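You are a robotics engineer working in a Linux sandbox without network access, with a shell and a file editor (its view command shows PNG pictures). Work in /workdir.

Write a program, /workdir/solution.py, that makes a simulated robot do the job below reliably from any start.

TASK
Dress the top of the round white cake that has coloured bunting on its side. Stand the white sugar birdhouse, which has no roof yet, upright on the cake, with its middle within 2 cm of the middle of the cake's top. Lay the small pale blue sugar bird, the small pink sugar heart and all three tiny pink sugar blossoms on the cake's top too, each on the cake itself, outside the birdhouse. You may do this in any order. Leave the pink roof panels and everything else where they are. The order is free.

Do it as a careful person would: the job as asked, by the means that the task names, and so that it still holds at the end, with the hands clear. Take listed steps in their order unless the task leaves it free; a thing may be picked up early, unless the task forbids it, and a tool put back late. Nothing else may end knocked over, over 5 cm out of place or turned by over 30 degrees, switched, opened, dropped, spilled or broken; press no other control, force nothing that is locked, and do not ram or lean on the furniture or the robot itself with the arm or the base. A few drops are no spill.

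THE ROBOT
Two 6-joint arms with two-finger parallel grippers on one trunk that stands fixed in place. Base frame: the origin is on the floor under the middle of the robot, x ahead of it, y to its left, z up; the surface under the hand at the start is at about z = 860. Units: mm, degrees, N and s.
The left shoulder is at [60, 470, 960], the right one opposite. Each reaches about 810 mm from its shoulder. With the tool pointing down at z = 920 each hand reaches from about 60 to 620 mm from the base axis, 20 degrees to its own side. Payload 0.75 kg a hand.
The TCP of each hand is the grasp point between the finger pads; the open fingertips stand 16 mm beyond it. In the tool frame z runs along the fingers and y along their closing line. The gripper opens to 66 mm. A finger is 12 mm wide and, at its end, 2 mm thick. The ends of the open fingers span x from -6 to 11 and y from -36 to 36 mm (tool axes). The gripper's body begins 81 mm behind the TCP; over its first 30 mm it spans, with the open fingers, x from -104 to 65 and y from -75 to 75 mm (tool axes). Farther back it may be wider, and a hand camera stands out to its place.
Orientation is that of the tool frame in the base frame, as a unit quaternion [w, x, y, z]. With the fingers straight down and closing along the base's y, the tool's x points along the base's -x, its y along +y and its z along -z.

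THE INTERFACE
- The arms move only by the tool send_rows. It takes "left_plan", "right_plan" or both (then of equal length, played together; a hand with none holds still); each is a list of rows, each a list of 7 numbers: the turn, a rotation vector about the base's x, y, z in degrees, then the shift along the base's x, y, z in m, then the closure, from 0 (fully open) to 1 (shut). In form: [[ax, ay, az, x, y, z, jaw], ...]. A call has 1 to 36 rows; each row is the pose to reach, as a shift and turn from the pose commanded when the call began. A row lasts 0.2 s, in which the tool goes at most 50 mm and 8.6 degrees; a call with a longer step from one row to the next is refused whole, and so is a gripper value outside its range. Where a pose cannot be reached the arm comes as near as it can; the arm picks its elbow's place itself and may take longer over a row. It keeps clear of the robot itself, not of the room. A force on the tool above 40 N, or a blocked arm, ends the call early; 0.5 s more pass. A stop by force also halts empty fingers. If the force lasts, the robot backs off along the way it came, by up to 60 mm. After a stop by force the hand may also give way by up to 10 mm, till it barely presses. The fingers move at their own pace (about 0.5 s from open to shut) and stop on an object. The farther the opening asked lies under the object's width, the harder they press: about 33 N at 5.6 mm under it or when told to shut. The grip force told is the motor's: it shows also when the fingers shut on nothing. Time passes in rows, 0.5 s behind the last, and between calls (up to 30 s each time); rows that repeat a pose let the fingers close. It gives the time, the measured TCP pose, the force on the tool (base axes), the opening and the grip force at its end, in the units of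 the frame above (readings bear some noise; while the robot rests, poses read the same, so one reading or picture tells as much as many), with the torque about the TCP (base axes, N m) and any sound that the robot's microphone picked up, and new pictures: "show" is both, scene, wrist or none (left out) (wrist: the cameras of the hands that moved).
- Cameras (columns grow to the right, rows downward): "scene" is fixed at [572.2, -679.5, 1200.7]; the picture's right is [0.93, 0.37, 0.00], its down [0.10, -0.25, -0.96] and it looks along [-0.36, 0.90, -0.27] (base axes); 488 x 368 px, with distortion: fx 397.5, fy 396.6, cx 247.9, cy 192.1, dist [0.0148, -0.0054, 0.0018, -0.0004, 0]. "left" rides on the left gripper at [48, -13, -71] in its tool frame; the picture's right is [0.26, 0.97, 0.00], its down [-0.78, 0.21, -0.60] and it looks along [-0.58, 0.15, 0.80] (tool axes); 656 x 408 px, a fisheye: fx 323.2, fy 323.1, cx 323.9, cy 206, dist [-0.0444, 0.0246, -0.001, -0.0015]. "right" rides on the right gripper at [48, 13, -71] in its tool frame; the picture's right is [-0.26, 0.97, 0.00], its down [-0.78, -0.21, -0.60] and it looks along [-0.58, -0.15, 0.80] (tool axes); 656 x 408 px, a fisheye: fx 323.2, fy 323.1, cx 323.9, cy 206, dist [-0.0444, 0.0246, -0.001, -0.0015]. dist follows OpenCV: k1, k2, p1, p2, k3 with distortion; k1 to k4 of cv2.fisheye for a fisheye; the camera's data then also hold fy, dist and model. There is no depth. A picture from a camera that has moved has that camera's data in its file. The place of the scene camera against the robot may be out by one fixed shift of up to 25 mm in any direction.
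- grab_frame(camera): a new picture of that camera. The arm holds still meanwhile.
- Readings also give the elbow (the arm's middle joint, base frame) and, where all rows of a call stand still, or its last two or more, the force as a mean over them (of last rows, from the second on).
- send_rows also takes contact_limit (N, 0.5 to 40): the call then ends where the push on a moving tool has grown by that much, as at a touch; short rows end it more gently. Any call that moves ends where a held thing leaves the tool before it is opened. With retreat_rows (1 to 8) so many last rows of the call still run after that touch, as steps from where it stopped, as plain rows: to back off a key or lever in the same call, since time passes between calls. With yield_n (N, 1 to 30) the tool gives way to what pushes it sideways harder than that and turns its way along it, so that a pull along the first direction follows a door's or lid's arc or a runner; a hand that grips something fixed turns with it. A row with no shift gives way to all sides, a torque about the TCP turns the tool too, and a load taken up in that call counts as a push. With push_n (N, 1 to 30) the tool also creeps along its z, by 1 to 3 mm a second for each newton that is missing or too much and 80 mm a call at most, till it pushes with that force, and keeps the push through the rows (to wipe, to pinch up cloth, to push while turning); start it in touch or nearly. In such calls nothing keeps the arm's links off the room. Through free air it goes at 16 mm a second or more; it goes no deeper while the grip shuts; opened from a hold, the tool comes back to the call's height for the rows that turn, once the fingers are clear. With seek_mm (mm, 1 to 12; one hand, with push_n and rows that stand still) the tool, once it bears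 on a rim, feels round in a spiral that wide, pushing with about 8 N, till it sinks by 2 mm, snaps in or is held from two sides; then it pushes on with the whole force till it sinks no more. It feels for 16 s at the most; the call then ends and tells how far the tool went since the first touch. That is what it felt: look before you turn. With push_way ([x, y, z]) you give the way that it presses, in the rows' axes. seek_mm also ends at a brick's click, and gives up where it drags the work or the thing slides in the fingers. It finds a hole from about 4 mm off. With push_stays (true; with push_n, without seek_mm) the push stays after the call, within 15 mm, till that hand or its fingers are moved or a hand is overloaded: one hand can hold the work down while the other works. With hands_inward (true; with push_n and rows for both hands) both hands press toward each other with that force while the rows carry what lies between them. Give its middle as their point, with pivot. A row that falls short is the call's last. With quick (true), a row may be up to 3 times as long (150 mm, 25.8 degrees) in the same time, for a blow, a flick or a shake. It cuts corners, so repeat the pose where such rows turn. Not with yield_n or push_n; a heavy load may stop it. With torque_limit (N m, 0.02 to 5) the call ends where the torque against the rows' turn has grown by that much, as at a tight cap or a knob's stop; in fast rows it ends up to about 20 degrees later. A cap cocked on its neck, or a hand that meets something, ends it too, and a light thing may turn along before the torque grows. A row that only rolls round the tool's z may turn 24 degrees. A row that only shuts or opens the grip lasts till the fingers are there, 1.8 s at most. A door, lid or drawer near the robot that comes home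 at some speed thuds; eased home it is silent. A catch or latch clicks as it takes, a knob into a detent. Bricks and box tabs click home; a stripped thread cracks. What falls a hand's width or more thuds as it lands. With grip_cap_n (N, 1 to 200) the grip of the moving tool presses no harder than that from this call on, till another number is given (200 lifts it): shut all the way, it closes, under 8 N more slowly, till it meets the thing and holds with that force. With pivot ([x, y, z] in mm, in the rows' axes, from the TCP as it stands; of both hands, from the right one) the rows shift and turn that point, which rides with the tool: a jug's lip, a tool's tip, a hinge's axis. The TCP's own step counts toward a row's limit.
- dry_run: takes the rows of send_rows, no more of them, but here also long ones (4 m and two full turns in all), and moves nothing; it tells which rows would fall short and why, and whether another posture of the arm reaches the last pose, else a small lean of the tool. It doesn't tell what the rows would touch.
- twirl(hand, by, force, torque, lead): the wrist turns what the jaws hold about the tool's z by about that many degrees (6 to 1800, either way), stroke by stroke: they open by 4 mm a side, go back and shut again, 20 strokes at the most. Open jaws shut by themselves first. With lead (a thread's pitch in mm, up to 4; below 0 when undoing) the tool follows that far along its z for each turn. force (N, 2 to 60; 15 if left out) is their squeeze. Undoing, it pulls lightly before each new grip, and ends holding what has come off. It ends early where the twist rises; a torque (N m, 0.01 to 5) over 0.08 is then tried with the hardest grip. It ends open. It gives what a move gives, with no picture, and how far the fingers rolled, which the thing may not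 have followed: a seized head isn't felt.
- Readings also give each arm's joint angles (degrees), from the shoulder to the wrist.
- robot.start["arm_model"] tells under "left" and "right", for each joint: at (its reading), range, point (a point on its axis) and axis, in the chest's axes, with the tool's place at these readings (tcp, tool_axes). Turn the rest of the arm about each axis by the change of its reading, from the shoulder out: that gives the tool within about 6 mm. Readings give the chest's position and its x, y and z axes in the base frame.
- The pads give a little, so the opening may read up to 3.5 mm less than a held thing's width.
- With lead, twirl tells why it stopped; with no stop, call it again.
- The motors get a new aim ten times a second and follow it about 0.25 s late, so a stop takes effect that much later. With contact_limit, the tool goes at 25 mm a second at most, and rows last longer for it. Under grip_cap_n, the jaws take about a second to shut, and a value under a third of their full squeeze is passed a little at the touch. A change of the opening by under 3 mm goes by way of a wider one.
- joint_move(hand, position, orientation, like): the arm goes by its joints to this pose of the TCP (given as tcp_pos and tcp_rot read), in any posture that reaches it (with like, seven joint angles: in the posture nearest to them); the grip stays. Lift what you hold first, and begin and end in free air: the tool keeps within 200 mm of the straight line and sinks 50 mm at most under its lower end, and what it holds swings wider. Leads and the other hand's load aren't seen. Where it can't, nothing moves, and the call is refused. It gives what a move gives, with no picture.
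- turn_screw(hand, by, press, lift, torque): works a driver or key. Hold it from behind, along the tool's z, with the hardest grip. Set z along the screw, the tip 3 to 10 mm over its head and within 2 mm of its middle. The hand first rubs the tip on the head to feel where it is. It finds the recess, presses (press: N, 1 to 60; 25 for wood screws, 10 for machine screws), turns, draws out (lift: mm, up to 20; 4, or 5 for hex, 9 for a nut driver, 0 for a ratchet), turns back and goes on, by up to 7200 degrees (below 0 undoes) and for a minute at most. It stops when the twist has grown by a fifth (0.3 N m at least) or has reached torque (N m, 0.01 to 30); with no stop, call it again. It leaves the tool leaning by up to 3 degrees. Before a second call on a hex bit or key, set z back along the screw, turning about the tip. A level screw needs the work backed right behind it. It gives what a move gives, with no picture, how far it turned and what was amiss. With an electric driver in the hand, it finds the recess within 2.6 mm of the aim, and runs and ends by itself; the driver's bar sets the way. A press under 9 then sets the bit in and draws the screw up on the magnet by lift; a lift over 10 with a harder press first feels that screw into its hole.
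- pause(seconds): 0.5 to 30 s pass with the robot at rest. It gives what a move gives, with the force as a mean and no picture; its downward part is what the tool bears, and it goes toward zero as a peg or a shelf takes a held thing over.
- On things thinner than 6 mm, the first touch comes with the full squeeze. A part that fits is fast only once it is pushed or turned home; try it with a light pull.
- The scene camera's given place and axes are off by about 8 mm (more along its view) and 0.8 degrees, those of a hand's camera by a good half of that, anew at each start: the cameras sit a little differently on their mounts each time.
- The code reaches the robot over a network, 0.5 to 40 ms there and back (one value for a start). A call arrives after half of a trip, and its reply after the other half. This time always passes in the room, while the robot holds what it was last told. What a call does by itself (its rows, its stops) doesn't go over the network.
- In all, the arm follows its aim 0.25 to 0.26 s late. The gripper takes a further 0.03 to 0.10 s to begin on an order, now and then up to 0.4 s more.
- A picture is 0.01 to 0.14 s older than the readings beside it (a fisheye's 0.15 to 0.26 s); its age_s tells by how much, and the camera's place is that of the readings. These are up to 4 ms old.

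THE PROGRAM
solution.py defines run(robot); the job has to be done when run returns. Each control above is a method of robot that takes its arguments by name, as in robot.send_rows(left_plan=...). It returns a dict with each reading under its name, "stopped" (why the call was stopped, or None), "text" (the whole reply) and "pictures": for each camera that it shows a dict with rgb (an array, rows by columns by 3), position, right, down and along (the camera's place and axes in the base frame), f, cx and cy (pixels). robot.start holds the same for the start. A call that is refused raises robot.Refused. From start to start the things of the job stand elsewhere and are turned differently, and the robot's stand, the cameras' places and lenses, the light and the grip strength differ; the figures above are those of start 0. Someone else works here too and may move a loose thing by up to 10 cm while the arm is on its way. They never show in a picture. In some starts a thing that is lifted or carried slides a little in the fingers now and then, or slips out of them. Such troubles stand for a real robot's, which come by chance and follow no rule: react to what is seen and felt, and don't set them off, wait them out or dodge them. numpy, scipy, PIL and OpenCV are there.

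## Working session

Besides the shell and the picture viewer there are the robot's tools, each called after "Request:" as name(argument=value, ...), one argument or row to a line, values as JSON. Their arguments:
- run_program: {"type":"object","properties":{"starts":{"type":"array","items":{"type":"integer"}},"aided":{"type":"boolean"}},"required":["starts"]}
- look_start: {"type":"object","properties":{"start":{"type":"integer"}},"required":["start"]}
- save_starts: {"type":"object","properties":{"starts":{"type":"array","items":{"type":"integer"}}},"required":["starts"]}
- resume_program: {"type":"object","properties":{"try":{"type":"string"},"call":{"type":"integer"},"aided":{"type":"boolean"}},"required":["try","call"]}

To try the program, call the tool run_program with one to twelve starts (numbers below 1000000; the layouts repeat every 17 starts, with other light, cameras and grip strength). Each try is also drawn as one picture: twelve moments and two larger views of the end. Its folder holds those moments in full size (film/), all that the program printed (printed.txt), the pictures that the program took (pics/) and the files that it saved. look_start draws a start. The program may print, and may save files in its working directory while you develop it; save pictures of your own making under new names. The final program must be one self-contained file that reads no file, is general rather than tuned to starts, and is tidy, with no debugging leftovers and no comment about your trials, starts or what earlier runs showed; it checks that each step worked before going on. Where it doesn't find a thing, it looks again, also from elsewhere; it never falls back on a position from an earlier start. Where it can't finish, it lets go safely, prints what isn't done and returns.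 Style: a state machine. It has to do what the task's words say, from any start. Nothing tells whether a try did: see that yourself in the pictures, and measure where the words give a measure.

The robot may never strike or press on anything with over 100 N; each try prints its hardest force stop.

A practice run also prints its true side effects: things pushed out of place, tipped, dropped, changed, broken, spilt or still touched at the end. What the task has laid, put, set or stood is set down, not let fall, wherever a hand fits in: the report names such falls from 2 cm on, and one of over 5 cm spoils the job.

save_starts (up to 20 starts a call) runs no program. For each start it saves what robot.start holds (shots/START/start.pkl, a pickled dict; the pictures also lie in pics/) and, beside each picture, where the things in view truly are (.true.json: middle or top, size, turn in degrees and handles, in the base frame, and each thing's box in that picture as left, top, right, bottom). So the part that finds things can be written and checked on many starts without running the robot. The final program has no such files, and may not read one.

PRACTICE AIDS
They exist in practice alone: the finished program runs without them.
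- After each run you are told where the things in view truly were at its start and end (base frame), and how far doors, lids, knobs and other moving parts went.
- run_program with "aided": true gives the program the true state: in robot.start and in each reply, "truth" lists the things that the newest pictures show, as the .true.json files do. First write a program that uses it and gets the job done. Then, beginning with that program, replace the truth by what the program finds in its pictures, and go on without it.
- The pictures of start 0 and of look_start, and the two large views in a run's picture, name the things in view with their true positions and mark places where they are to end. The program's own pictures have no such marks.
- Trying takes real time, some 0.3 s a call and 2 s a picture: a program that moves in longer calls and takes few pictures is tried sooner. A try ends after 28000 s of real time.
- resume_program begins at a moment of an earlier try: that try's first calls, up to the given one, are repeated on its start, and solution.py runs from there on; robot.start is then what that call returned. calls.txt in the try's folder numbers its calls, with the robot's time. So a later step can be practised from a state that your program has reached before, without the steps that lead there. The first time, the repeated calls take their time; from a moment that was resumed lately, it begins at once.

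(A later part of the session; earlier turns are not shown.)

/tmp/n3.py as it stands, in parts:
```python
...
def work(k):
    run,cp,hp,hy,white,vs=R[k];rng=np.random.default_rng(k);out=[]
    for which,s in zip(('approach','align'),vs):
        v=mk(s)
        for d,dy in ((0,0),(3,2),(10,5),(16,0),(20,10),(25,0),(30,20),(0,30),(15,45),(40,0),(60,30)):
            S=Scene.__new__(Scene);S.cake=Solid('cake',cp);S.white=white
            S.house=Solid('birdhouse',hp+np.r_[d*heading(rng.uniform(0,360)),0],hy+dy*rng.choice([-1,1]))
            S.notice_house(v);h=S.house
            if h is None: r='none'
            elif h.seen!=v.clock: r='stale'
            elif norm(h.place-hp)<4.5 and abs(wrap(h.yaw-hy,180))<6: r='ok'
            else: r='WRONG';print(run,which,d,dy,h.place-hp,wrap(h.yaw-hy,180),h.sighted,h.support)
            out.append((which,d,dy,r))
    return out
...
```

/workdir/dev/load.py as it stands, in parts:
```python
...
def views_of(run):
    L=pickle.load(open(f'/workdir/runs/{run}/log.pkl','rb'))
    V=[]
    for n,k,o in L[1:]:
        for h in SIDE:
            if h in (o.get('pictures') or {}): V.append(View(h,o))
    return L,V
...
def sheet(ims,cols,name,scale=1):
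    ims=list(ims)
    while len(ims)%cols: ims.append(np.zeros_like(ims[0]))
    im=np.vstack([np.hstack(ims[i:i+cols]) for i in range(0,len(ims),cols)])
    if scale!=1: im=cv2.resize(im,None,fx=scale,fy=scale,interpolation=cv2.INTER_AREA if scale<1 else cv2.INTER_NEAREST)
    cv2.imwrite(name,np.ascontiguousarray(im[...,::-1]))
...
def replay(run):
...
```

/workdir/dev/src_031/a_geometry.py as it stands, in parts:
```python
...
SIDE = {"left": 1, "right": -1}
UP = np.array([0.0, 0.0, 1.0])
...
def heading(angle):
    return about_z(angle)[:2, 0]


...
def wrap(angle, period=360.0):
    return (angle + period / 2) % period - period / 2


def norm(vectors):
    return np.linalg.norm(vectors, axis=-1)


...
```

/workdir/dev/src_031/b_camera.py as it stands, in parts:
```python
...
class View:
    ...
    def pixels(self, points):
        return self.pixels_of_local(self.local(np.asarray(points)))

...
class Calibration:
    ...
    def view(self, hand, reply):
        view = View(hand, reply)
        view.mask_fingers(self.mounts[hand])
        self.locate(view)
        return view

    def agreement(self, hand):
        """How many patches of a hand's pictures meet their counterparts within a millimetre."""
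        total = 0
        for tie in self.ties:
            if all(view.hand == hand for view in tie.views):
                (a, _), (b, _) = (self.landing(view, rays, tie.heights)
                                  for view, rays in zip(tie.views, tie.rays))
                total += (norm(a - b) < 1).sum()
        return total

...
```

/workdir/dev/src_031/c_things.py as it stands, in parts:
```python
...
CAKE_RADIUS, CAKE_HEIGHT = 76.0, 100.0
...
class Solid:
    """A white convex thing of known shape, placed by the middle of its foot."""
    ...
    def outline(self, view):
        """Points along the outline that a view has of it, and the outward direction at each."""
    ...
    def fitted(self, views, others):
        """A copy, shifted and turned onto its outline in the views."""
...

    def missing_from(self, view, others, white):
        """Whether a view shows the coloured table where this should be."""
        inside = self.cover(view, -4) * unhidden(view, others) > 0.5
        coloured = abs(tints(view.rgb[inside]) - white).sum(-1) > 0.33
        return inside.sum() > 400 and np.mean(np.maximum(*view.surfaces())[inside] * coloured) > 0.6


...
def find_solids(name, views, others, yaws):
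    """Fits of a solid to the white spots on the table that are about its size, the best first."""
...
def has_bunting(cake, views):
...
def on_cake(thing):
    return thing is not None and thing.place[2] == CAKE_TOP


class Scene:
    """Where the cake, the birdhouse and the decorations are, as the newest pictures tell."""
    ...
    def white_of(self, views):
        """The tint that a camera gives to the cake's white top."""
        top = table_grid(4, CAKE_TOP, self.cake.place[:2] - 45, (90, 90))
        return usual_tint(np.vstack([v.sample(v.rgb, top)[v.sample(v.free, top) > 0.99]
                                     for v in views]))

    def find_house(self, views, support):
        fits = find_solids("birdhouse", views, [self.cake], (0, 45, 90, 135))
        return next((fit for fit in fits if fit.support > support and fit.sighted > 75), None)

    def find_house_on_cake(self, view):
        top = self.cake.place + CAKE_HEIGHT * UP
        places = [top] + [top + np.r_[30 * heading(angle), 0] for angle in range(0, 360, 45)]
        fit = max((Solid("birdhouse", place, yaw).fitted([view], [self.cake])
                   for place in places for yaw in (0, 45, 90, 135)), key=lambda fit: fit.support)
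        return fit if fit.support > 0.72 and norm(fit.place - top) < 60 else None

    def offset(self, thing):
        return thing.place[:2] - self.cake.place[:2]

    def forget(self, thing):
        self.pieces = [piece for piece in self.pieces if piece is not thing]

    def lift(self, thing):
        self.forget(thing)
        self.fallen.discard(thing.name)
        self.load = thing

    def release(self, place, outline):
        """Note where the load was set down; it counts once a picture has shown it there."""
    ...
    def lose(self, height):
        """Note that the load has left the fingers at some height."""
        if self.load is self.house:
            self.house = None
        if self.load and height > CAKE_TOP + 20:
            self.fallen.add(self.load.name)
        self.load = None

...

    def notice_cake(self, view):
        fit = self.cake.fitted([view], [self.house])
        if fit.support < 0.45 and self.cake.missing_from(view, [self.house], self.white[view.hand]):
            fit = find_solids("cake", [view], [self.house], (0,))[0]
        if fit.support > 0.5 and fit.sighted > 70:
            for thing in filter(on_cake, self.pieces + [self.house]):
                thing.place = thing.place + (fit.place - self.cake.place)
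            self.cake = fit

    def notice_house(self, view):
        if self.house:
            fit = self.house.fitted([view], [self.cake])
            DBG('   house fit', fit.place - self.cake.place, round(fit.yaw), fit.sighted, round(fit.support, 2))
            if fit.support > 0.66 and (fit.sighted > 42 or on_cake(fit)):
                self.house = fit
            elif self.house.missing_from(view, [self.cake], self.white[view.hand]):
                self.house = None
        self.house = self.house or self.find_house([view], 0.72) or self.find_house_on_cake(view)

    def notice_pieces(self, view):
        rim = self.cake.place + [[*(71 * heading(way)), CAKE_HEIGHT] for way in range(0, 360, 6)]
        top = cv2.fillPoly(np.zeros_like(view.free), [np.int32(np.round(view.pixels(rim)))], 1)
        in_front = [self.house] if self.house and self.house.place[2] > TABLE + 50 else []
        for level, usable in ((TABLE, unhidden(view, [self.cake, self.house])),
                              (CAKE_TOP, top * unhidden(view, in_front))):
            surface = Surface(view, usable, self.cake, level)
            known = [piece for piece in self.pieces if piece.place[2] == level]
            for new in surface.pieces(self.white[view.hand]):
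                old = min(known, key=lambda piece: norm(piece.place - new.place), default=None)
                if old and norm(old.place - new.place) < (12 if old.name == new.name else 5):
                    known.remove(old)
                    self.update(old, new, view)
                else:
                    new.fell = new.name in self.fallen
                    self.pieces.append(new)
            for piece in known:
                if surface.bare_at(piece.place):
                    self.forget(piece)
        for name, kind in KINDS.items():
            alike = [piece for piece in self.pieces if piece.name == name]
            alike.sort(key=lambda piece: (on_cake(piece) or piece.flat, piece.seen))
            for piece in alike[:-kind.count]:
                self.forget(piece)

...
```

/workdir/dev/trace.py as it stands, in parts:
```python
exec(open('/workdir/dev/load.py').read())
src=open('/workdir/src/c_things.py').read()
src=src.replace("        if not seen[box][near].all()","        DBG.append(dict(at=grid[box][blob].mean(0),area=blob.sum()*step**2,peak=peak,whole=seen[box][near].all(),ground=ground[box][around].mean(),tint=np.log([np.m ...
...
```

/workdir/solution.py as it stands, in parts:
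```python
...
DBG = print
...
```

View /tmp/a.png

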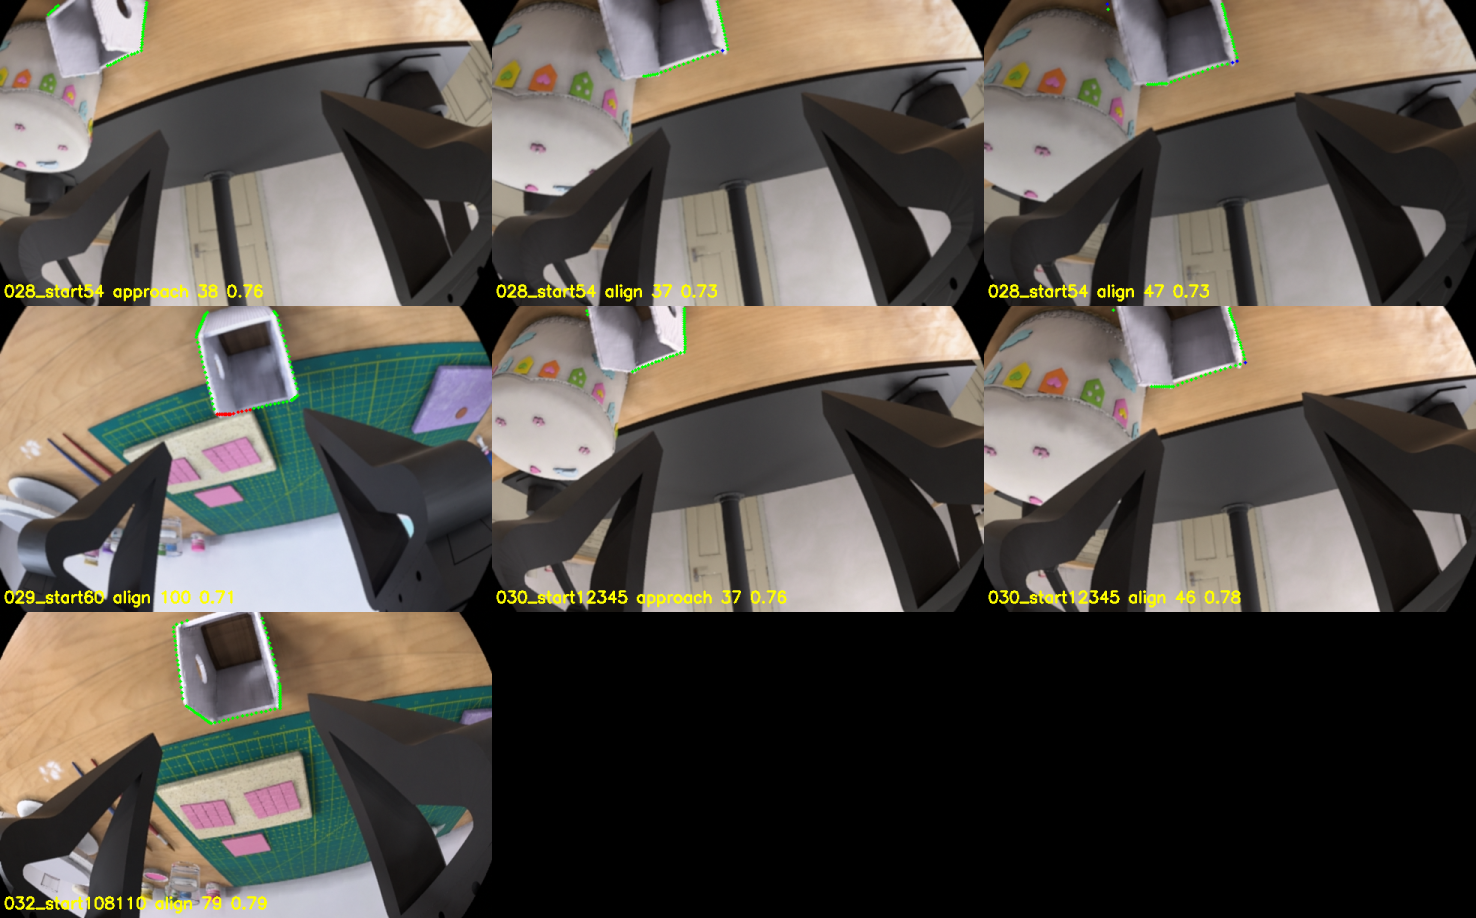

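```bash
cd /workdir && python - <<'EOF'
p='src/c_things.py';s=open(p).read()
old=s[s.index('    def find_house_on_cake(self, view):'):s.index('    def offset(self, thing):')]
new='''    def find_house_around(self, view, middle):
        places = [middle] + [middle + np.r_[30 * heading(angle), 0] for angle in range(0, 360, 45)]
        fit = max((Solid("birdhouse", place, yaw).fitted([view], [self.cake])
                   for place in places for yaw in (0, 45, 90, 135)), key=lambda fit: fit.support)
        plain = fit.support > 0.72 and (fit.sighted > 60 or on_cake(fit))
        return fit if plain and norm(fit.place - middle) < 60 else None

'''
s=s.replace(old,new)
old=s[s.index('    def forget(self, thing):'):s.index('        self.fallen.discard(thing.name)')]
new='''    def forget(self, thing):
        self.pieces = [piece for piece in self.pieces if piece is not thing]
        if thing is self.house:
            self.house = None

    def lift(self, thing):
        if isinstance(thing, Piece):
            self.forget(thing)
'''
s=s.replace(old,new)
s=s.replace('''        if self.load is self.house:
            self.house = None
        if self.load and height''','''        self.forget(self.load)
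        if self.load and height''')
old=s[s.index('    def notice_house(self, view):'):s.index('    def notice_pieces(self, view):')]
new='''    def notice_house(self, view):
        self.house = (self.house and self.follow_house(view) or self.find_house([view], 0.72)
                      or self.find_house_around(view, self.cake.place + CAKE_HEIGHT * UP))

    def follow_house(self, view):
        """The birdhouse as a view shows it, or as it was if that can't tell; None if it's gone."""
        house = self.house
        fit = house.fitted([view], [self.cake])
        DBG('   house fit', fit.place - self.cake.place, round(fit.yaw), fit.sighted, round(fit.support, 2))
        unmoved = norm(fit.place - house.place) < 6 and abs(fit.yaw - house.yaw) < 6
        close_up = norm(view.place - house.place) < 240 and not on_cake(house)
        if (fit.support > 0.66 and (fit.sighted > 42 or on_cake(fit))
                or unmoved and close_up and fit.support > 0.58 and fit.sighted > 28):
            return fit
        if house.missing_from(view, [self.cake], self.white[view.hand]):
            return None
        doubtful = fit.sighted > 42 and fit.support < 0.58 and not on_cake(house)
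        return doubtful and self.find_house_around(view, house.place) or house

'''
s=s.replace(old,new)
open(p,'w').write(s)
EOF
sed -i "s/h.sighted,h.support)/h.sighted,h.support,flush=True)/" /tmp/n3.py; time OMP_NUM_THREADS=1 OPENBLAS_NUM_THREADS=1 python /tmp/n3.py
cat runs/0{28,29,30,32}*/log.txt | grep "house fit" | awk '{n++; if ($(NF-1)>42 && $NF<0.58) {m++; print}} END {print n, m}' | tail -40
```

```text
028_start54 approach 0 30 [-0.35 -2.18  0.  ] -6.634403516954109 47 0.7457627118644068
030_start8120 align 0 30 [-0.69 -1.18  0.  ] -7.154220981020927 74 0.6976744186046512
032_start53537 approach 0 30 [ 0.44 -2.08  0.  ] -8.03208679688052 130 0.6619718309859155
('align', 0, 0) {'ok': 45}
('align', 0, 30) {'ok': 34, 'stale': 10, 'WRONG': 1}
('align', 3, 2) {'ok': 45}
('align', 10, 5) {'ok': 44, 'stale': 1}
('align', 15, 45) {'ok': 41, 'stale': 4}
('align', 16, 0) {'ok': 43, 'stale': 2}
('align', 20, 10) {'ok': 42, 'stale': 3}
('align', 25, 0) {'ok': 40, 'stale': 5}
('align', 30, 20) {'ok': 37, 'stale': 5, 'none': 3}
('align', 40, 0) {'none': 25, 'ok': 14, 'stale': 6}
('align', 60, 30) {'none': 35, 'stale': 8, 'ok': 2}
('approach', 0, 0) {'ok': 45}
('approach', 0, 30) {'ok': 38, 'stale': 5, 'WRONG': 2}
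('approach', 3, 2) {'ok': 45}
('approach', 10, 5) {'ok': 43, 'stale': 2}
('approach', 15, 45) {'stale': 4, 'ok': 41}
('approach', 16, 0) {'ok': 43, 'stale': 2}
('approach', 20, 10) {'ok': 42, 'stale': 3}
('approach', 25, 0) {'ok': 40, 'stale': 3, 'none': 2}
('approach', 30, 20) {'ok': 38, 'stale': 3, 'none': 4}
('approach', 40, 0) {'ok': 27, 'none': 15, 'stale': 3}
('approach', 60, 30) {'ok': 14, 'none': 26, 'stale': 5}
   house fit [ 166.95 -109.27    0.  ] 1 44 0.41
   house fit [142.81 -76.86   0.  ] -1 45 0.46
   house fit [146.18 -82.69   0.  ] 0 53 0.52
   house fit [158.99 -99.33   0.  ] 6 43 0.53
   house fit [ 159.18 -101.17    0.  ] 2 61 0.56
   house fit [160.   -98.17   0.  ] 1 47 0.56
   house fit [  12.17 -233.68    0.  ] -2 86 0.31
   house fit [ 142.07 -163.82    0.  ] -2 44 0.5
   house fit [ 116.22 -153.      0.  ] 0 43 0.44
   house fit [  -6.34 -234.8     0.  ] 8 49 0.25
   house fit [ 103.03 -321.26    0.  ] 0 54 0.48
   house fit [ -7.5    5.87 100.  ] 59 43 0.4
   house fit [  11.09 -236.29    0.  ] -1 80 0.36
   house fit [  94.25 -150.72    0.  ] -1 116 0.53
1577 14
real	2m21.484s
user	4m35.610s
sys	0m0.326s
```

```bash
cd /workdir && cat > /tmp/n5.py <<'EOF'
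exec(open('/workdir/dev/load.py').read())
import re
from multiprocessing import Pool
cv2.setNumThreads(1)
def work(run):
    txt=open(f'/workdir/runs/{run}/log.txt').read()
    L,V,C=replay(run)
    cake=next(f for f in find_solids("cake",V[:10],[],(0,)) if f.support>0.4 and has_bunting(f,V[:10]))
    S=Scene.__new__(Scene);S.cake=cake;S.pieces=[];S.load=None
    S.white={h:S.white_of([v for v in V[:10] if v.hand==h]) for h in SIDE}
    S.house=S.find_house(V[:10],0.5)
    last=int(re.findall(r'\[pic (\d+)',txt[:txt.index('take birdhouse')])[-1])
    h0=S.house;worst=0;wy=0;out=[];rng=np.random.default_rng(len(txt));cw=0
    for i,v in enumerate(V[:last+1]):
        if i>=10:
            S.notice_cake(v);cw=max(cw,norm(S.cake.place-cake.place))
            f=S.cake.fitted([v],[S.house]);out.append(('fit',f.sighted,f.support))
            if 'cake' in sys.argv and S.cake.seen==v.clock and rng.random()<0.3:
                for d in (15,25,40,60,80,100):
                    T=copy.copy(S);T.cake=Solid('cake',S.cake.place+np.r_[d*heading(rng.uniform(0,360)),0])
                    T.notice_cake(v)
                    out.append((d,'stale' if T.cake.seen!=v.clock else 'ok' if norm(T.cake.place-S.cake.place)<4 else 'WRONG'))
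        if 'house' in sys.argv:
            S.notice_house(v)
            if S.house is None: print(run,i,'LOST',flush=True);S.house=h0
            worst=max(worst,norm(S.house.place-h0.place));wy=max(wy,abs(wrap(S.house.yaw-h0.yaw,180)))
    if worst>7 or wy>6 or cw>5: print(run,'house',round(worst,1),round(wy,1),'cake',round(cw,1),flush=True)
    return out
runs=sorted(os.path.basename(os.path.dirname(f)) for f in glob.glob('/workdir/runs/0[23]*/log.pkl') if 28<=int(os.path.basename(os.path.dirname(f))[:3])<=32)
with Pool(2) as p: O=sum(p.map(work,runs,1),[])
F=np.array([o[1:] for o in O if o[0]=='fit']);print(len(F),(F[:,0]>70).sum(),np.sort(F[F[:,0]>70,1])[:30])
for d in (15,25,40,60,80,100): print(d,dict(Counter(o[1] for o in O if o[0]==d)))
EOF
time OMP_NUM_THREADS=1 OPENBLAS_NUM_THREADS=1 python /tmp/n5.py house cake
```

```text
028_start43 house 4.7 3.0 cake 13.4
028_start50 0 LOST
028_start51 0 LOST
028_start54 house 3.6 3.1 cake 5.1
029_start60 house 20.0 4.6 cake 16.4
029_start64 house 13.3 2.7 cake 3.4
029_start78 0 LOST
029_start81 0 LOST
030_start1003 0 LOST
032_start42425 0 LOSTmultiprocessing.pool.RemoteTraceback: 
"""
Traceback (most recent call last):
  File "/tmp/n5.py", line 26, in work
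    worst=max(worst,norm(S.house.place-h0.place));wy=max(wy,abs(wrap(S.house.yaw-h0.yaw,180)))
                         ^^^^^^^^^^^^^
AttributeError: 'NoneType' object has no attribute 'place'
"""

The above exception was the direct cause of the following exception:

Traceback (most recent call last):
  File "/tmp/n5.py", line 30, in <module>
    with Pool(2) as p: O=sum(p.map(work,runs,1),[])
                             ~~~~~^^^^^^^^^^^^^
AttributeError: 'NoneType' object has no attribute 'place'

real	1m29.934s
user	2m52.986s
sys	0m3.194s
```

```bash
cd /workdir && cat > /tmp/n6.py <<'EOF'
exec(open('/workdir/dev/load.py').read())
import re
for run in sys.argv[1:]:
    txt=open(f'/workdir/runs/{run}/log.txt').read()
    L,V,C=replay(run);print(run,txt[txt.index('agreement'):].split('\n')[0])
    cake=next(f for f in find_solids("cake",V[:10],[],(0,)) if f.support>0.4 and has_bunting(f,V[:10]))
    print('cake',cake.place,cake.sighted,round(cake.support,2))
    for f in find_solids("birdhouse", V[:10], [cake], (0, 45, 90, 135))[:2]: print('  house',f.place,round(f.yaw),f.sighted,round(f.support,2))
    S=Scene.__new__(Scene);S.cake=cake;S.pieces=[];S.load=None
    S.white={h:S.white_of([v for v in V[:10] if v.hand==h]) for h in SIDE}
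    S.house=S.find_house(V[:10],0.5)
    last=int(re.findall(r'\[pic (\d+)',txt[:txt.index('take birdhouse')])[-1])
    for i,v in enumerate(V[:last+1]):
        f=S.cake.fitted([v],[S.house])
        if i>=10: S.notice_cake(v)
        S.notice_house(v);h=S.house
        print('  ',i,v.hand[0],f.place[:2].round(),f.sighted,round(f.support,2),'|',h and h.seen==v.clock and (h.place[:2].round().tolist(),round(h.yaw),h.sighted,round(float(h.support),2)))
EOF
python /tmp/n6.py 029_start60 028_start43 029_start64 032_start42425
```

```text
029_start60 agreement [np.int64(486), np.int64(469)] {'left': array([-0.38,  0.32, -0.48,  2.03,  1.43, -1.66]), 'right': array([ 1.41, -0.1 ,  0.27, -2.72, -1.21,  1.16])}
cake [390.67   1.33 860.  ] 1371 0.73
  house [547.56 -97.   860.  ] -1 416 0.71
  house [547.71 -96.73 860.  ] -1 403 0.71
   0 l [391.   2.] 82 0.79 | False
   1 l [391.   0.] 107 0.85 | False
   2 l [390.   2.] 222 0.69 | False
   3 l [391.   4.] 92 0.84 | False
   4 l [390.   2.] 143 0.71 | False
   5 r [390.   0.] 108 0.8 | False
   6 r [392.   2.] 92 0.88 | ([548.0, -98.0], 3, 101, 0.69)
   7 r [391.   0.] 222 0.73 | ([548.0, -97.0], 0, 110, 0.86)
   8 r [392.  -1.] 102 0.81 | False
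   9 r [390.  -0.] 165 0.67 | False
   10 l [391.   1.] 0 0.0 | False
   11 l [391.   1.] 0 0.0 | False
   12 l [389.   5.] 92 0.66 | False
   13 l [389.   5.] 184 0.76 | False
   14 l [390.   1.] 121 0.89 | False
   15 l [388.   0.] 38 0.76 | False
   16 l [387.   5.] 98 0.61 | False
   17 l [388.   6.] 191 0.75 | False
   18 l [388.   2.] 76 0.8 | False
   19 l [389.  -1.] 25 0.68 | False
   20 l [387.   6.] 92 0.73 | False
   21 l [389.   4.] 177 0.88 | ([546.0, -95.0], 1, 59, 0.66)
   22 r [388.  -0.] 90 0.78 | ([546.0, -98.0], 0, 92, 0.85)
   23 r [388.   1.] 41 0.77 | ([546.0, -96.0], -2, 41, 0.7)
   24 r [386.  -1.] 92 0.6 | ([547.0, -97.0], 0, 85, 0.82)
   25 r [389.   0.] 185 0.72 | ([547.0, -99.0], -1, 46, 0.78)
   26 r [387.  -2.] 56 0.79 | ([546.0, -99.0], 3, 64, 0.84)
   27 r [388.  -3.] 24 0.67 | False
   28 r [391. -15.] 127 0.62 | ([537.0, -114.0], 0, 46, 0.74)
   29 r [389.   0.] 181 0.75 | ([547.0, -98.0], -1, 45, 0.79)
   30 r [389.  -0.] 179 0.82 | ([547.0, -98.0], 1, 86, 0.88)
   31 r [389.   1.] 9 0.43 | ([546.0, -96.0], 0, 41, 0.77)
   32 r [391.   4.] 67 0.58 | ([547.0, -96.0], 0, 85, 0.82)
   33 r [389.  -1.] 185 0.71 | ([547.0, -99.0], -1, 48, 0.78)
   34 r [389.  -1.] 0 0.0 | ([546.0, -96.0], -1, 85, 0.87)
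   35 r [389.  -1.] 0 0.0 | ([546.0, -96.0], -1, 99, 0.71)
028_start43 agreement [np.int64(458), np.int64(465)] {'left': array([-0.3 ,  0.23, -0.38,  1.93,  1.36, -1.47]), 'right': array([ 1.43, -0.09,  0.34, -2.74, -1.34,  1.24])}
cake [390.41   1.18 860.  ] 1325 0.79
  house [548.57 -96.53 860.  ] 1 417 0.9
  house [548.57 -96.53 860.  ] 1 417 0.89
   0 l [391.   1.] 79 0.82 | False
   1 l [391.  -1.] 97 0.78 | False
   2 l [390.   1.] 222 0.72 | False
   3 l [391.   4.] 89 0.87 | ([550.0, -96.0], 1, 62, 0.74)
   4 l [391.   2.] 138 0.83 | False
   5 r [390.   1.] 77 0.83 | False
   6 r [391.   2.] 106 0.86 | ([549.0, -96.0], 2, 101, 0.88)
   7 r [390.   1.] 222 0.9 | ([548.0, -97.0], 1, 105, 0.9)
   8 r [392.  -0.] 96 0.83 | False
   9 r [391.   1.] 163 0.83 | ([549.0, -97.0], -1, 101, 0.89)
   10 l [390.   1.] 0 0.0 | False
   11 l [390.   1.] 0 0.0 | False
   12 l [389.   4.] 95 0.73 | False
   13 l [389.   4.] 189 0.82 | ([550.0, -98.0], 2, 74, 0.66)
   14 l [391.   0.] 120 0.9 | False
   15 l [390.  -1.] 41 0.72 | False
   16 l [390.   1.] 129 0.87 | False
   17 l [389.   2.] 63 0.71 | ([547.0, -96.0], -1, 45, 0.74)
   18 l [389.  -1.] 29 0.71 | False
   19 l [388.   5.] 101 0.71 | False
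   20 l [390.   3.] 189 0.82 | False
   21 r [389.   1.] 79 0.77 | ([547.0, -97.0], 1, 88, 0.88)
   22 r [388.   2.] 39 0.76 | ([546.0, -95.0], 1, 41, 0.66)
   23 r [378.  -4.] 84 0.54 | ([547.0, -97.0], -1, 85, 0.88)
   24 r [390.   1.] 186 0.9 | ([548.0, -99.0], -2, 48, 0.8)
   25 r [389.  -2.] 41 0.77 | ([545.0, -99.0], 1, 70, 0.85)
   26 r [388.  -1.] 16 0.57 | False
   27 r [388.   0.] 128 0.83 | ([549.0, -98.0], -2, 76, 0.86)
   28 r [390.   0.] 173 0.89 | ([548.0, -99.0], -2, 56, 0.82)
   29 r [391.   0.] 197 0.86 | ([548.0, -99.0], -1, 58, 0.83)
   30 l [389.   3.] 177 0.83 | False
   31 r [391.   1.] 189 0.87 | ([549.0, -98.0], 0, 116, 0.91)
   32 r [389.   1.] 180 0.69 | ([545.0, -96.0], 1, 78, 0.87)
   33 l [390.  -0.] 116 0.88 | False
   34 l [392.  -4.] 36 0.73 | False
   35 l [389.   5.] 94 0.7 | False
   36 l [390.   2.] 162 0.84 | False
   37 r [390.   2.] 0 0.0 | ([547.0, -96.0], -1, 85, 0.88)
   38 r [390.   2.] 0 0.0 | ([546.0, -95.0], 1, 72, 0.83)
029_start64 agreement [np.int64(425), np.int64(357)] {'left': array([ 0.97, -0.18, -0.13, -2.83,  0.26,  0.15]), 'right': array([ 1.05, -0.09,  0.16, -2.99, -0.48, -1.1 ])}
cake [340.66  -2.96 860.  ] 1241 0.79
  house [ 481.73 -164.99  860.  ] 0 505 0.88
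  house [ 481.73 -164.98  860.  ] 0 505 0.88
   0 l [341.  -3.] 70 0.8 | False
   1 l [340.  -5.] 83 0.78 | False
   2 l [340.  -4.] 222 0.59 | ([482.0, -167.0], -1, 65, 0.82)
   3 l [341.  -2.] 72 0.86 | False
   4 l [341.  -2.] 160 0.8 | False
   5 r [340.  -3.] 56 0.82 | False
   6 r [342.   0.] 101 0.88 | ([482.0, -165.0], 0, 116, 0.84)
   7 r [340.  -3.] 222 0.67 | ([482.0, -165.0], 0, 116, 0.88)
   8 r [342.  -3.] 70 0.85 | ([482.0, -165.0], 2, 116, 0.88)
   9 r [341.  -3.] 169 0.88 | ([481.0, -165.0], 0, 46, 0.72)
   10 l [338.  -5.] 40 0.63 | False
   11 l [341.  -3.] 0 0.0 | False
   12 l [340.   0.] 104 0.85 | False
   13 l [340.  -1.] 148 0.92 | False
   14 l [339.  -3.] 148 0.56 | ([484.0, -172.0], 0, 79, 0.85)
   15 l [337.  -4.] 49 0.62 | ([481.0, -178.0], -3, 53, 0.75)
   16 l [340.  -3.] 168 0.54 | ([483.0, -169.0], 0, 116, 0.89)
   17 l [341.  -5.] 20 0.62 | False
   18 l [340.  -3.] 0 0.0 | False
   19 l [340.   0.] 84 0.71 | False
   20 l [341.   0.] 191 0.92 | ([483.0, -164.0], 1, 116, 0.86)
   21 l [339.  -4.] 127 0.38 | False
   22 l [340.  -4.] 57 0.62 | False
   23 l [341.  -3.] 53 0.8 | False
   24 l [341.  -1.] 139 0.87 | ([483.0, -166.0], 1, 116, 0.89)
   25 r [341.  -2.] 74 0.78 | ([482.0, -166.0], 0, 116, 0.88)
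   26 r [341.  -2.] 0 0.0 | ([481.0, -164.0], 1, 35, 0.74)
   27 r [340.  -4.] 130 0.82 | ([484.0, -166.0], 1, 95, 0.74)
   28 r [340.  -4.] 178 0.64 | ([483.0, -166.0], 0, 101, 0.76)
   29 r [340.  -4.] 0 0.0 | ([481.0, -165.0], 0, 129, 0.91)
   30 r [340.  -4.] 0 0.0 | ([481.0, -165.0], 0, 77, 0.83)
032_start42425 agreement [np.int64(347), np.int64(318)] {'left': array([ 0.37, -0.57,  0.32, -2.49, -2.2 ,  2.39]), 'right': array([ 0.51, -0.27,  0.35, -2.6 , -0.46,  0.58])}
cake [343.   -4.6 860. ] 1164 0.83
  house [193.25 -25.98 860.  ] 88 152 0.35
  house [192.5   28.37 860.  ] 95 127 0.33
   0 l [343.  -4.] 48 0.8 | None
   1 l [343.  -5.] 67 0.77 | None
   2 l [343.  -5.] 210 0.51 | None
   3 l [343.  -4.] 56 0.82 | None
   4 l [343.  -4.] 163 0.87 | None
   5 r [343.  -5.] 86 0.87 | None
   6 r [344.  -2.] 75 0.86 | ([356.0, -238.0], -1, 88, 0.88)
   7 r [343.  -4.] 222 0.88 | ([356.0, -237.0], 0, 91, 0.88)
   8 r [344.  -5.] 68 0.85 | ([357.0, -238.0], 1, 82, 0.84)
   9 r [343.  -5.] 170 0.78 | ([356.0, -238.0], 0, 116, 0.89)
   10 l [343.  -5.] 0 0.0 | False
   11 l [343.  -5.] 0 0.0 | False
   12 l [344.  -1.] 96 0.7 | False
   13 l [343.  -3.] 144 0.92 | ([356.0, -236.0], 0, 116, 0.89)
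   14 l [343.  -5.] 98 0.79 | False
   15 l [342.  -5.] 26 0.66 | False
   16 l [343.  -3.] 93 0.74 | False
   17 l [343.  -3.] 175 0.79 | ([357.0, -237.0], -1, 116, 0.9)
   18 l [343.  -4.] 29 0.71 | False
   19 l [343.  -3.] 0 0.0 | False
   20 l [341.  -5.] 44 0.79 | False
   21 l [343.  -3.] 74 0.81 | False
   22 r [342.  -5.] 160 0.9 | ([356.0, -238.0], -1, 34, 0.74)
   23 r [342.  -4.] 23 0.66 | False
   24 r [341.  -7.] 87 0.75 | False
   25 r [344.  -6.] 139 0.75 | False
   26 r [344.  -5.] 222 0.67 | ([357.0, -238.0], 0, 96, 0.87)
   27 r [346.  -6.] 18 0.53 | ([356.0, -237.0], 0, 31, 0.67)
   28 r [344.  -4.] 57 0.7 | False
   29 r [344.  -6.] 139 0.77 | False
   30 r [342.  -5.] 51 0.81 | ([356.0, -238.0], 0, 129, 0.91)
   31 r [342.  -5.] 46 0.79 | ([355.0, -238.0], -1, 77, 0.87)
```

```bash
cd /workdir && grep -n -B6 -A14 "\[pic 28 " runs/029_start60/log.txt | cut -c1-200; grep -n -B3 -A3 "\[pic 15 " runs/029_start64/log.txt | cut -c1-200;  grep -n -B3 -A4 "\[pic 23 " runs/028_start43/log.txt | cut -c1-200
cat > /tmp/n7.py <<'EOF'
exec(open('/workdir/dev/load.py').read())
ims=[]
for run,i,cp,hp in (('029_start60',28,(389,0),(547,-97)),('029_start64',15,(340,-3),(482,-165)),('028_start43',23,(390,1),(548,-97)),('029_start60',24,(389,0),(547,-97))):
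    L,V,C=replay(run);v=V[i];im=v.rgb.copy()
    for s in (Solid('cake',(*cp,860)),Solid('birdhouse',(*hp,860))):
        for p in v.pixels(s.outline(v)[0]): cv2.circle(im,tuple(int(x) for x in p),1,(0,0,255),-1)
    ims.append(im)
    k=[j for j,l in enumerate(L) if l[2].get('pictures') and j][i]
    print(run,k,v.joints,L[k][2]['pictures'][v.hand]['age_s'],L[k][2]['clock']-L[k-1][2]['clock'],len(L[k][1][v.hand+'_plan']));print(L[k][2]['text'][:300]);print(np.array(L[k][1][v.hand+'_plan'])[-6:]*[1,1,1,1000,1000,1000,1])
sheet(ims,2,'/tmp/a.png')
EOF
python /tmp/n7.py
```

```text
161-   touch 2 0.1 [0.1  1.   0.04] 12.8 306.5
162-   touch 2 0.1 [-0.03  0.97  0.04] 6.4 307.4
163-   close 9.7 3.8 [-0.2   1.04  0.06] 9.2 313.9
164-   close 9.7 3.7 [-0.2   1.04  0.06] 7.2 314.9
165-   width 9.7 10.9 [-0.2   1.04  0.07]
166-carry blossom [ 402. -277.  875.   36.    8.]
167:   [pic 28 call 122 t 321.7]
168-carry: stopped in row 23 (right hand): the held thing left the tool; the commanded pose is now the measured one
169-recover blossom [373. -93. 963.  55.   8.]
170-   [pic 29 call 126 t 326.7]
171-   house fit [158.22 -98.32   0.  ] -1 45 0.79
172-choose blossom [ 369.  -99. 1027.   55.    8.]
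173-   pieces [('bird', [357.0, 36.0, 960.0], 1), ('heart', [344.0, 5.0, 960.0], 1), ('blossom', [413.0, 46.0, 960.0], 1), ('blossom', [411.0, -46.0, 960.0], 1), ('blossom', [374.0, -100.0, 860.0], 1)
174-approach blossom [ 369.  -99. 1027.   55.    8.]
175-   [pic 30 call 127 t 331.6]
176-   house fit [157.9  -97.77   0.  ] 1 86 0.88
177-align blossom [ 375. -143.  977.   91.   21.]
178-   [pic 31 call 130 t 341.8]
179-   house fit [157.48 -95.67   0.  ] 0 41 0.77
180-   moved [-1.49  1.36  0.  ] [372.39 -98.76 860.    88.6   21.  ] gap 12.3
181-take blossom [ 374. -100.  882.   89.   21.]
57-   [pic 14 call 41 t 135.7]
58-   house fit [ 144.28 -169.64    0.  ] 0 79 0.85
59-align heart [ 444.  111.  977. -165.    8.]
60:   [pic 15 call 44 t 144.9]
61-   house fit [ 141.64 -175.58    0.  ] -3 53 0.75
62-align: the heart isn't under the hand
63-recover heart [ 434.  103.  882. -165.    8.]
112-   close 9.6 10.1 [ 0.71 -0.64 -0.59] 7.8 234.4
113-   width 9.6 10.3 [ 0.71 -0.64 -0.  ]
114-carry blossom [ 466. -137.  876.   60.   15.]
115:   [pic 23 call 83 t 240.4]
116-   house fit [169.09 -92.68   0.  ] -1 85 0.88
117-lower blossom [413. -42. 977.  60.  15.]
118-   lay [408.26 -37.62 960.  ] [408.26 -37.62 960.    60.    15.  ] 9.6
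119-   lower 10 [ 0.58 -0.34 -5.75] 5.4
029_start60 122 [48.8  23.18 73.04  2.92 77.96 -5.87] 0.233 5.5 28
clock: 321.7
left_tcp_pos: [199.8, 425.3, 1116.4]
left_tcp_rot: [0.02, 0.016, 0.999, -0.021]
left_wrist_force: [0.4, 0.1, 1.5]
left_torque: [0.01, -0.05, 0.02]
left_width: 65.7
left_grasp_force: 0.0
left_joint angles: [15.2, -40.5, 0.0, 113.2, 1.9, 104.5, 13.9]
left_elbow: [-83.7, 509.4, 1228.7]
rig
[[ -0.93   1.77  22.19 -37.46 205.    89.49   1.  ]
 [ -0.93   1.77  23.37 -39.31 216.09  89.5    1.  ]
 [ -0.94   1.75  24.37 -40.84 225.48  89.51   1.  ]
 [ -0.95   1.74  25.18 -42.06 232.94  89.51   1.  ]
 [ -0.95   1.74  25.18 -42.06 232.94  89.51   1.  ]
 [ -0.95   1.74  25.18 -42.06 232.94  89.51   1.  ]]
029_start64 44 [-43.46  40.9   59.36  -3.77  84.22 123.26] 0.235 3.5 15
clock: 144.9
left_tcp_pos: [429.5, 101.8, 895.3]
left_tcp_rot: [-0.009, 0.991, 0.12, -0.05]
left_wrist_force: [3.8, -4.4, 6.2]
left_mean force: [3.89, -3.92, 6.74]
left_torque: [0.36, 0.31, -0.02]
left_width: 27.1
left_grasp_force: 0.1
left_joint angles: [43.4, 41.0, 0.0, 59.2, 3.8, 84.2, -123.3]
le
[[   1.47    1.22   -1.09    1.3     0.13  -94.98    0.58]
 [   1.45    1.24   -1.15    1.21    0.09 -102.02    0.58]
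 [   1.42    1.26   -1.19    1.12    0.04 -107.89    0.58]
 [   1.41    1.28   -1.22    1.04   -0.01 -112.33    0.58]
 [   1.41    1.28   -1.22    1.04   -0.01 -112.33    0.58]
 [   1.41    1.28   -1.22    1.04   -0.01 -112.33    0.58]]
028_start43 83 [ 48.07  31.77  57.35   5.49  77.24 -12.  ] 0.18 4.599999999999994 18
clock: 240.4
left_tcp_pos: [201.3, 426.3, 1116.6]
left_tcp_rot: [0.016, 0.015, 1.0, -0.019]
left_wrist_force: [2.2, -1.5, 0.2]
left_mean force: [2.7, -0.98, 0.55]
left_torque: [-0.05, -0.05, 0.03]
left_width: 65.7
left_grasp_force: 0.1
left_joint angles: [15.0, -40.0, 0.0, 112.9, 1.7, 104.7, 13.7]
l
[[ -1.29   1.88   0.67 -37.35  60.85  83.88   1.  ]
 [ -1.35   1.94   0.66 -44.71  74.38  83.83   1.  ]
 [ -1.4    1.98   0.66 -50.85  85.68  83.78   1.  ]
 [ -1.44   2.01   0.66 -55.18  93.64  83.75   1.  ]
 [ -1.44   2.01   0.66 -55.18  93.64  83.75   1.  ]
 [ -1.44   2.01   0.66 -55.18  93.64  83.75   1.  ]]
029_start60 99 [ 47.96  31.03  58.3    5.52  76.76 -11.78] 0.226 4.600000000000023 18
clock: 272.3
left_tcp_pos: [200.3, 425.2, 1116.6]
left_tcp_rot: [0.018, 0.016, 0.999, -0.021]
left_wrist_force: [2.4, -0.5, 0.7]
left_mean force: [2.95, -0.75, 1.29]
left_torque: [-0.01, 0.0, -0.02]
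left_width: 65.7
left_grasp_force: 0.0
left_joint angles: [15.3, -40.3, 0.0, 113.1, 1.9, 104.6, 13.8]
[[ -1.25   1.84   1.49 -38.72  59.93  85.11   1.  ]
 [ -1.3    1.89   1.66 -46.33  73.28  85.05   1.  ]
 [ -1.34   1.93   1.81 -52.7   84.43  85.01   1.  ]
 [ -1.37   1.95   1.92 -57.18  92.29  84.98   1.  ]
 [ -1.37   1.95   1.92 -57.18  92.29  84.98   1.  ]
 [ -1.37   1.95   1.92 -57.18  92.29  84.98   1.  ]]
```

View /tmp/a.png

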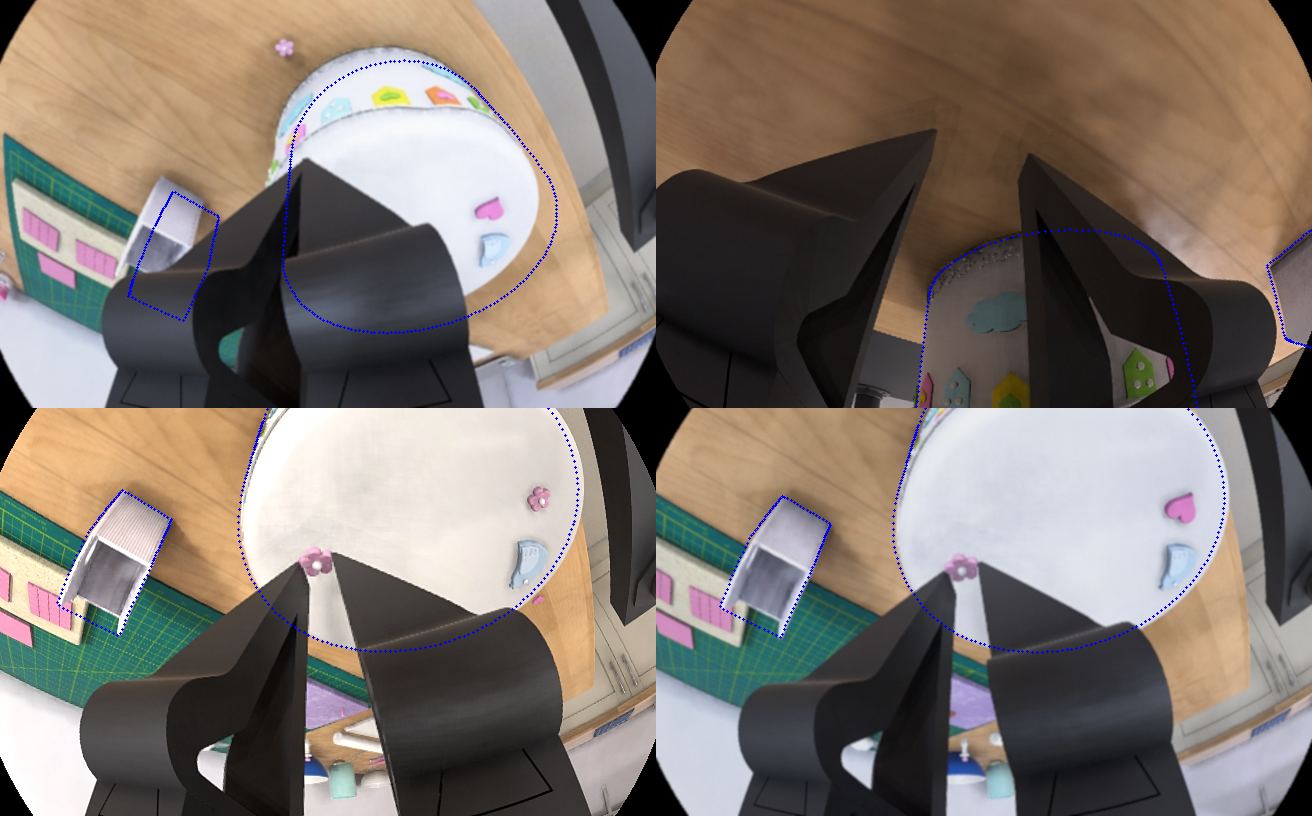

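```bash
cd /workdir && python - <<'EOF'
p='/tmp/n5.py';s=open(p).read()
s=s.replace("S.house=S.find_house(V[:10],0.5)\n","S.house=S.find_house(V[:10],0.5)\n    for v in V[:10]: S.notice_house(v)\n    stopped={l[2]['clock'] for l in L if l[2].get('stopped')}\n")
s=s.replace("        if i>=10:\n","        if v.clock in stopped or i<10: continue\n        if i>=10:\n")
s=s.replace("else 'WRONG'))","else 'WRONG'))\n                    if out[-1][1]=='WRONG': print(run,i,d,(T.cake.place-S.cake.place).round(),T.cake.sighted,round(T.cake.support,2),round(S.cake.support,2),flush=True)")
open(p,'w').write(s)
EOF
echo BEFORE; OMP_NUM_THREADS=1 OPENBLAS_NUM_THREADS=1 python /tmp/n5.py cake | tail -9
python - <<'EOF'
p='/workdir/src/c_things.py';s=open(p).read()
old=s[s.index('    def notice_cake(self, view):'):s.index('    def notice_house(self, view):')]
new='''    def notice_cake(self, view):
        """Follow the cake and what lies on it. It takes a plain sight to show that it has moved."""
        fit = self.cake.fitted([view], [self.house])
        if fit.support < 0.5 and (fit.sighted > 70 or self.cake.missing_from(
                view, [self.house], self.white[view.hand])):
            fit = self.cake.fitted_around(view, [self.house], (30, 60, 90), (0,))
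        shift = fit.place - self.cake.place
        if fit.sighted > 70 and fit.support > (0.5 if norm(shift) < 7 else 0.65):
            for thing in filter(on_cake, self.pieces + [self.house]):
                thing.place = thing.place + shift
            self.cake = fit

'''
s=s.replace(old,new)
old=s[s.index('    def find_house_around(self, view, middle):'):s.index('        plain = fit.support > 0.72')]
new='''    def find_house_around(self, view, middle):
        fit = Solid("birdhouse", middle).fitted_around(view, [self.cake], (30,), (0, 45, 90, 135))
'''
s=s.replace(old,new)
s=s.replace('''    def missing_from(self, view, others, white):''','''    def fitted_around(self, view, others, radii, yaws):
        """The best of the fits that begin at its place or on rings around it."""
        shifts = [np.zeros(3)] + [np.r_[radius * heading(angle), 0] for radius in radii
                                  for angle in np.arange(0, 360, 45 * radii[0] / radius)]
        return max((Solid(self.name, self.place + shift, yaw).fitted([view], others)
                    for shift in shifts for yaw in yaws), key=lambda fit: fit.support)

    def missing_from(self, view, others, white):''')
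open(p,'w').write(s)
EOF
echo AFTER; time OMP_NUM_THREADS=1 OPENBLAS_NUM_THREADS=1 timeout 450 python /tmp/n5.py house cake
```

```text
BEFORE
029_start60 house 0 0 cake 6.4
032_start86871 24 25 [5. 1. 0.] 117 0.6 0.8
889 423 [0.38 0.41 0.44 0.45 0.47 0.48 0.49 0.5  0.5  0.51 0.51 0.51 0.53 0.53 0.54 0.54 0.54 0.54 0.54 0.55 0.56 0.56 0.56 0.57 0.57 0.57 0.57 0.57 0.57 0.58]
15 {'ok': 129, 'stale': 5}
25 {'ok': 89, 'stale': 44, 'WRONG': 1}
40 {'stale': 122, 'ok': 12}
60 {'stale': 134}
80 {'stale': 134}
100 {'stale': 127, 'ok': 7}
AFTER
028_start54 house 3.8 3.3 cake 5.1
029_start60 house 2.9 2.5 cake 6.4
029_start64 house 13.7 3.2 cake 3.4
889 423 [0.38 0.41 0.44 0.45 0.47 0.48 0.49 0.5  0.51 0.51 0.51 0.51 0.53 0.53 0.54 0.54 0.54 0.54 0.55 0.55 0.56 0.56 0.56 0.57 0.57 0.57 0.57 0.57 0.57 0.58]
15 {'ok': 118, 'stale': 18}
25 {'ok': 110, 'stale': 26}
40 {'ok': 109, 'stale': 27}
60 {'ok': 99, 'stale': 37}
80 {'ok': 91, 'stale': 45}
100 {'ok': 93, 'stale': 43}
real	2m50.705s
user	5m35.372s
sys	0m2.229s
```

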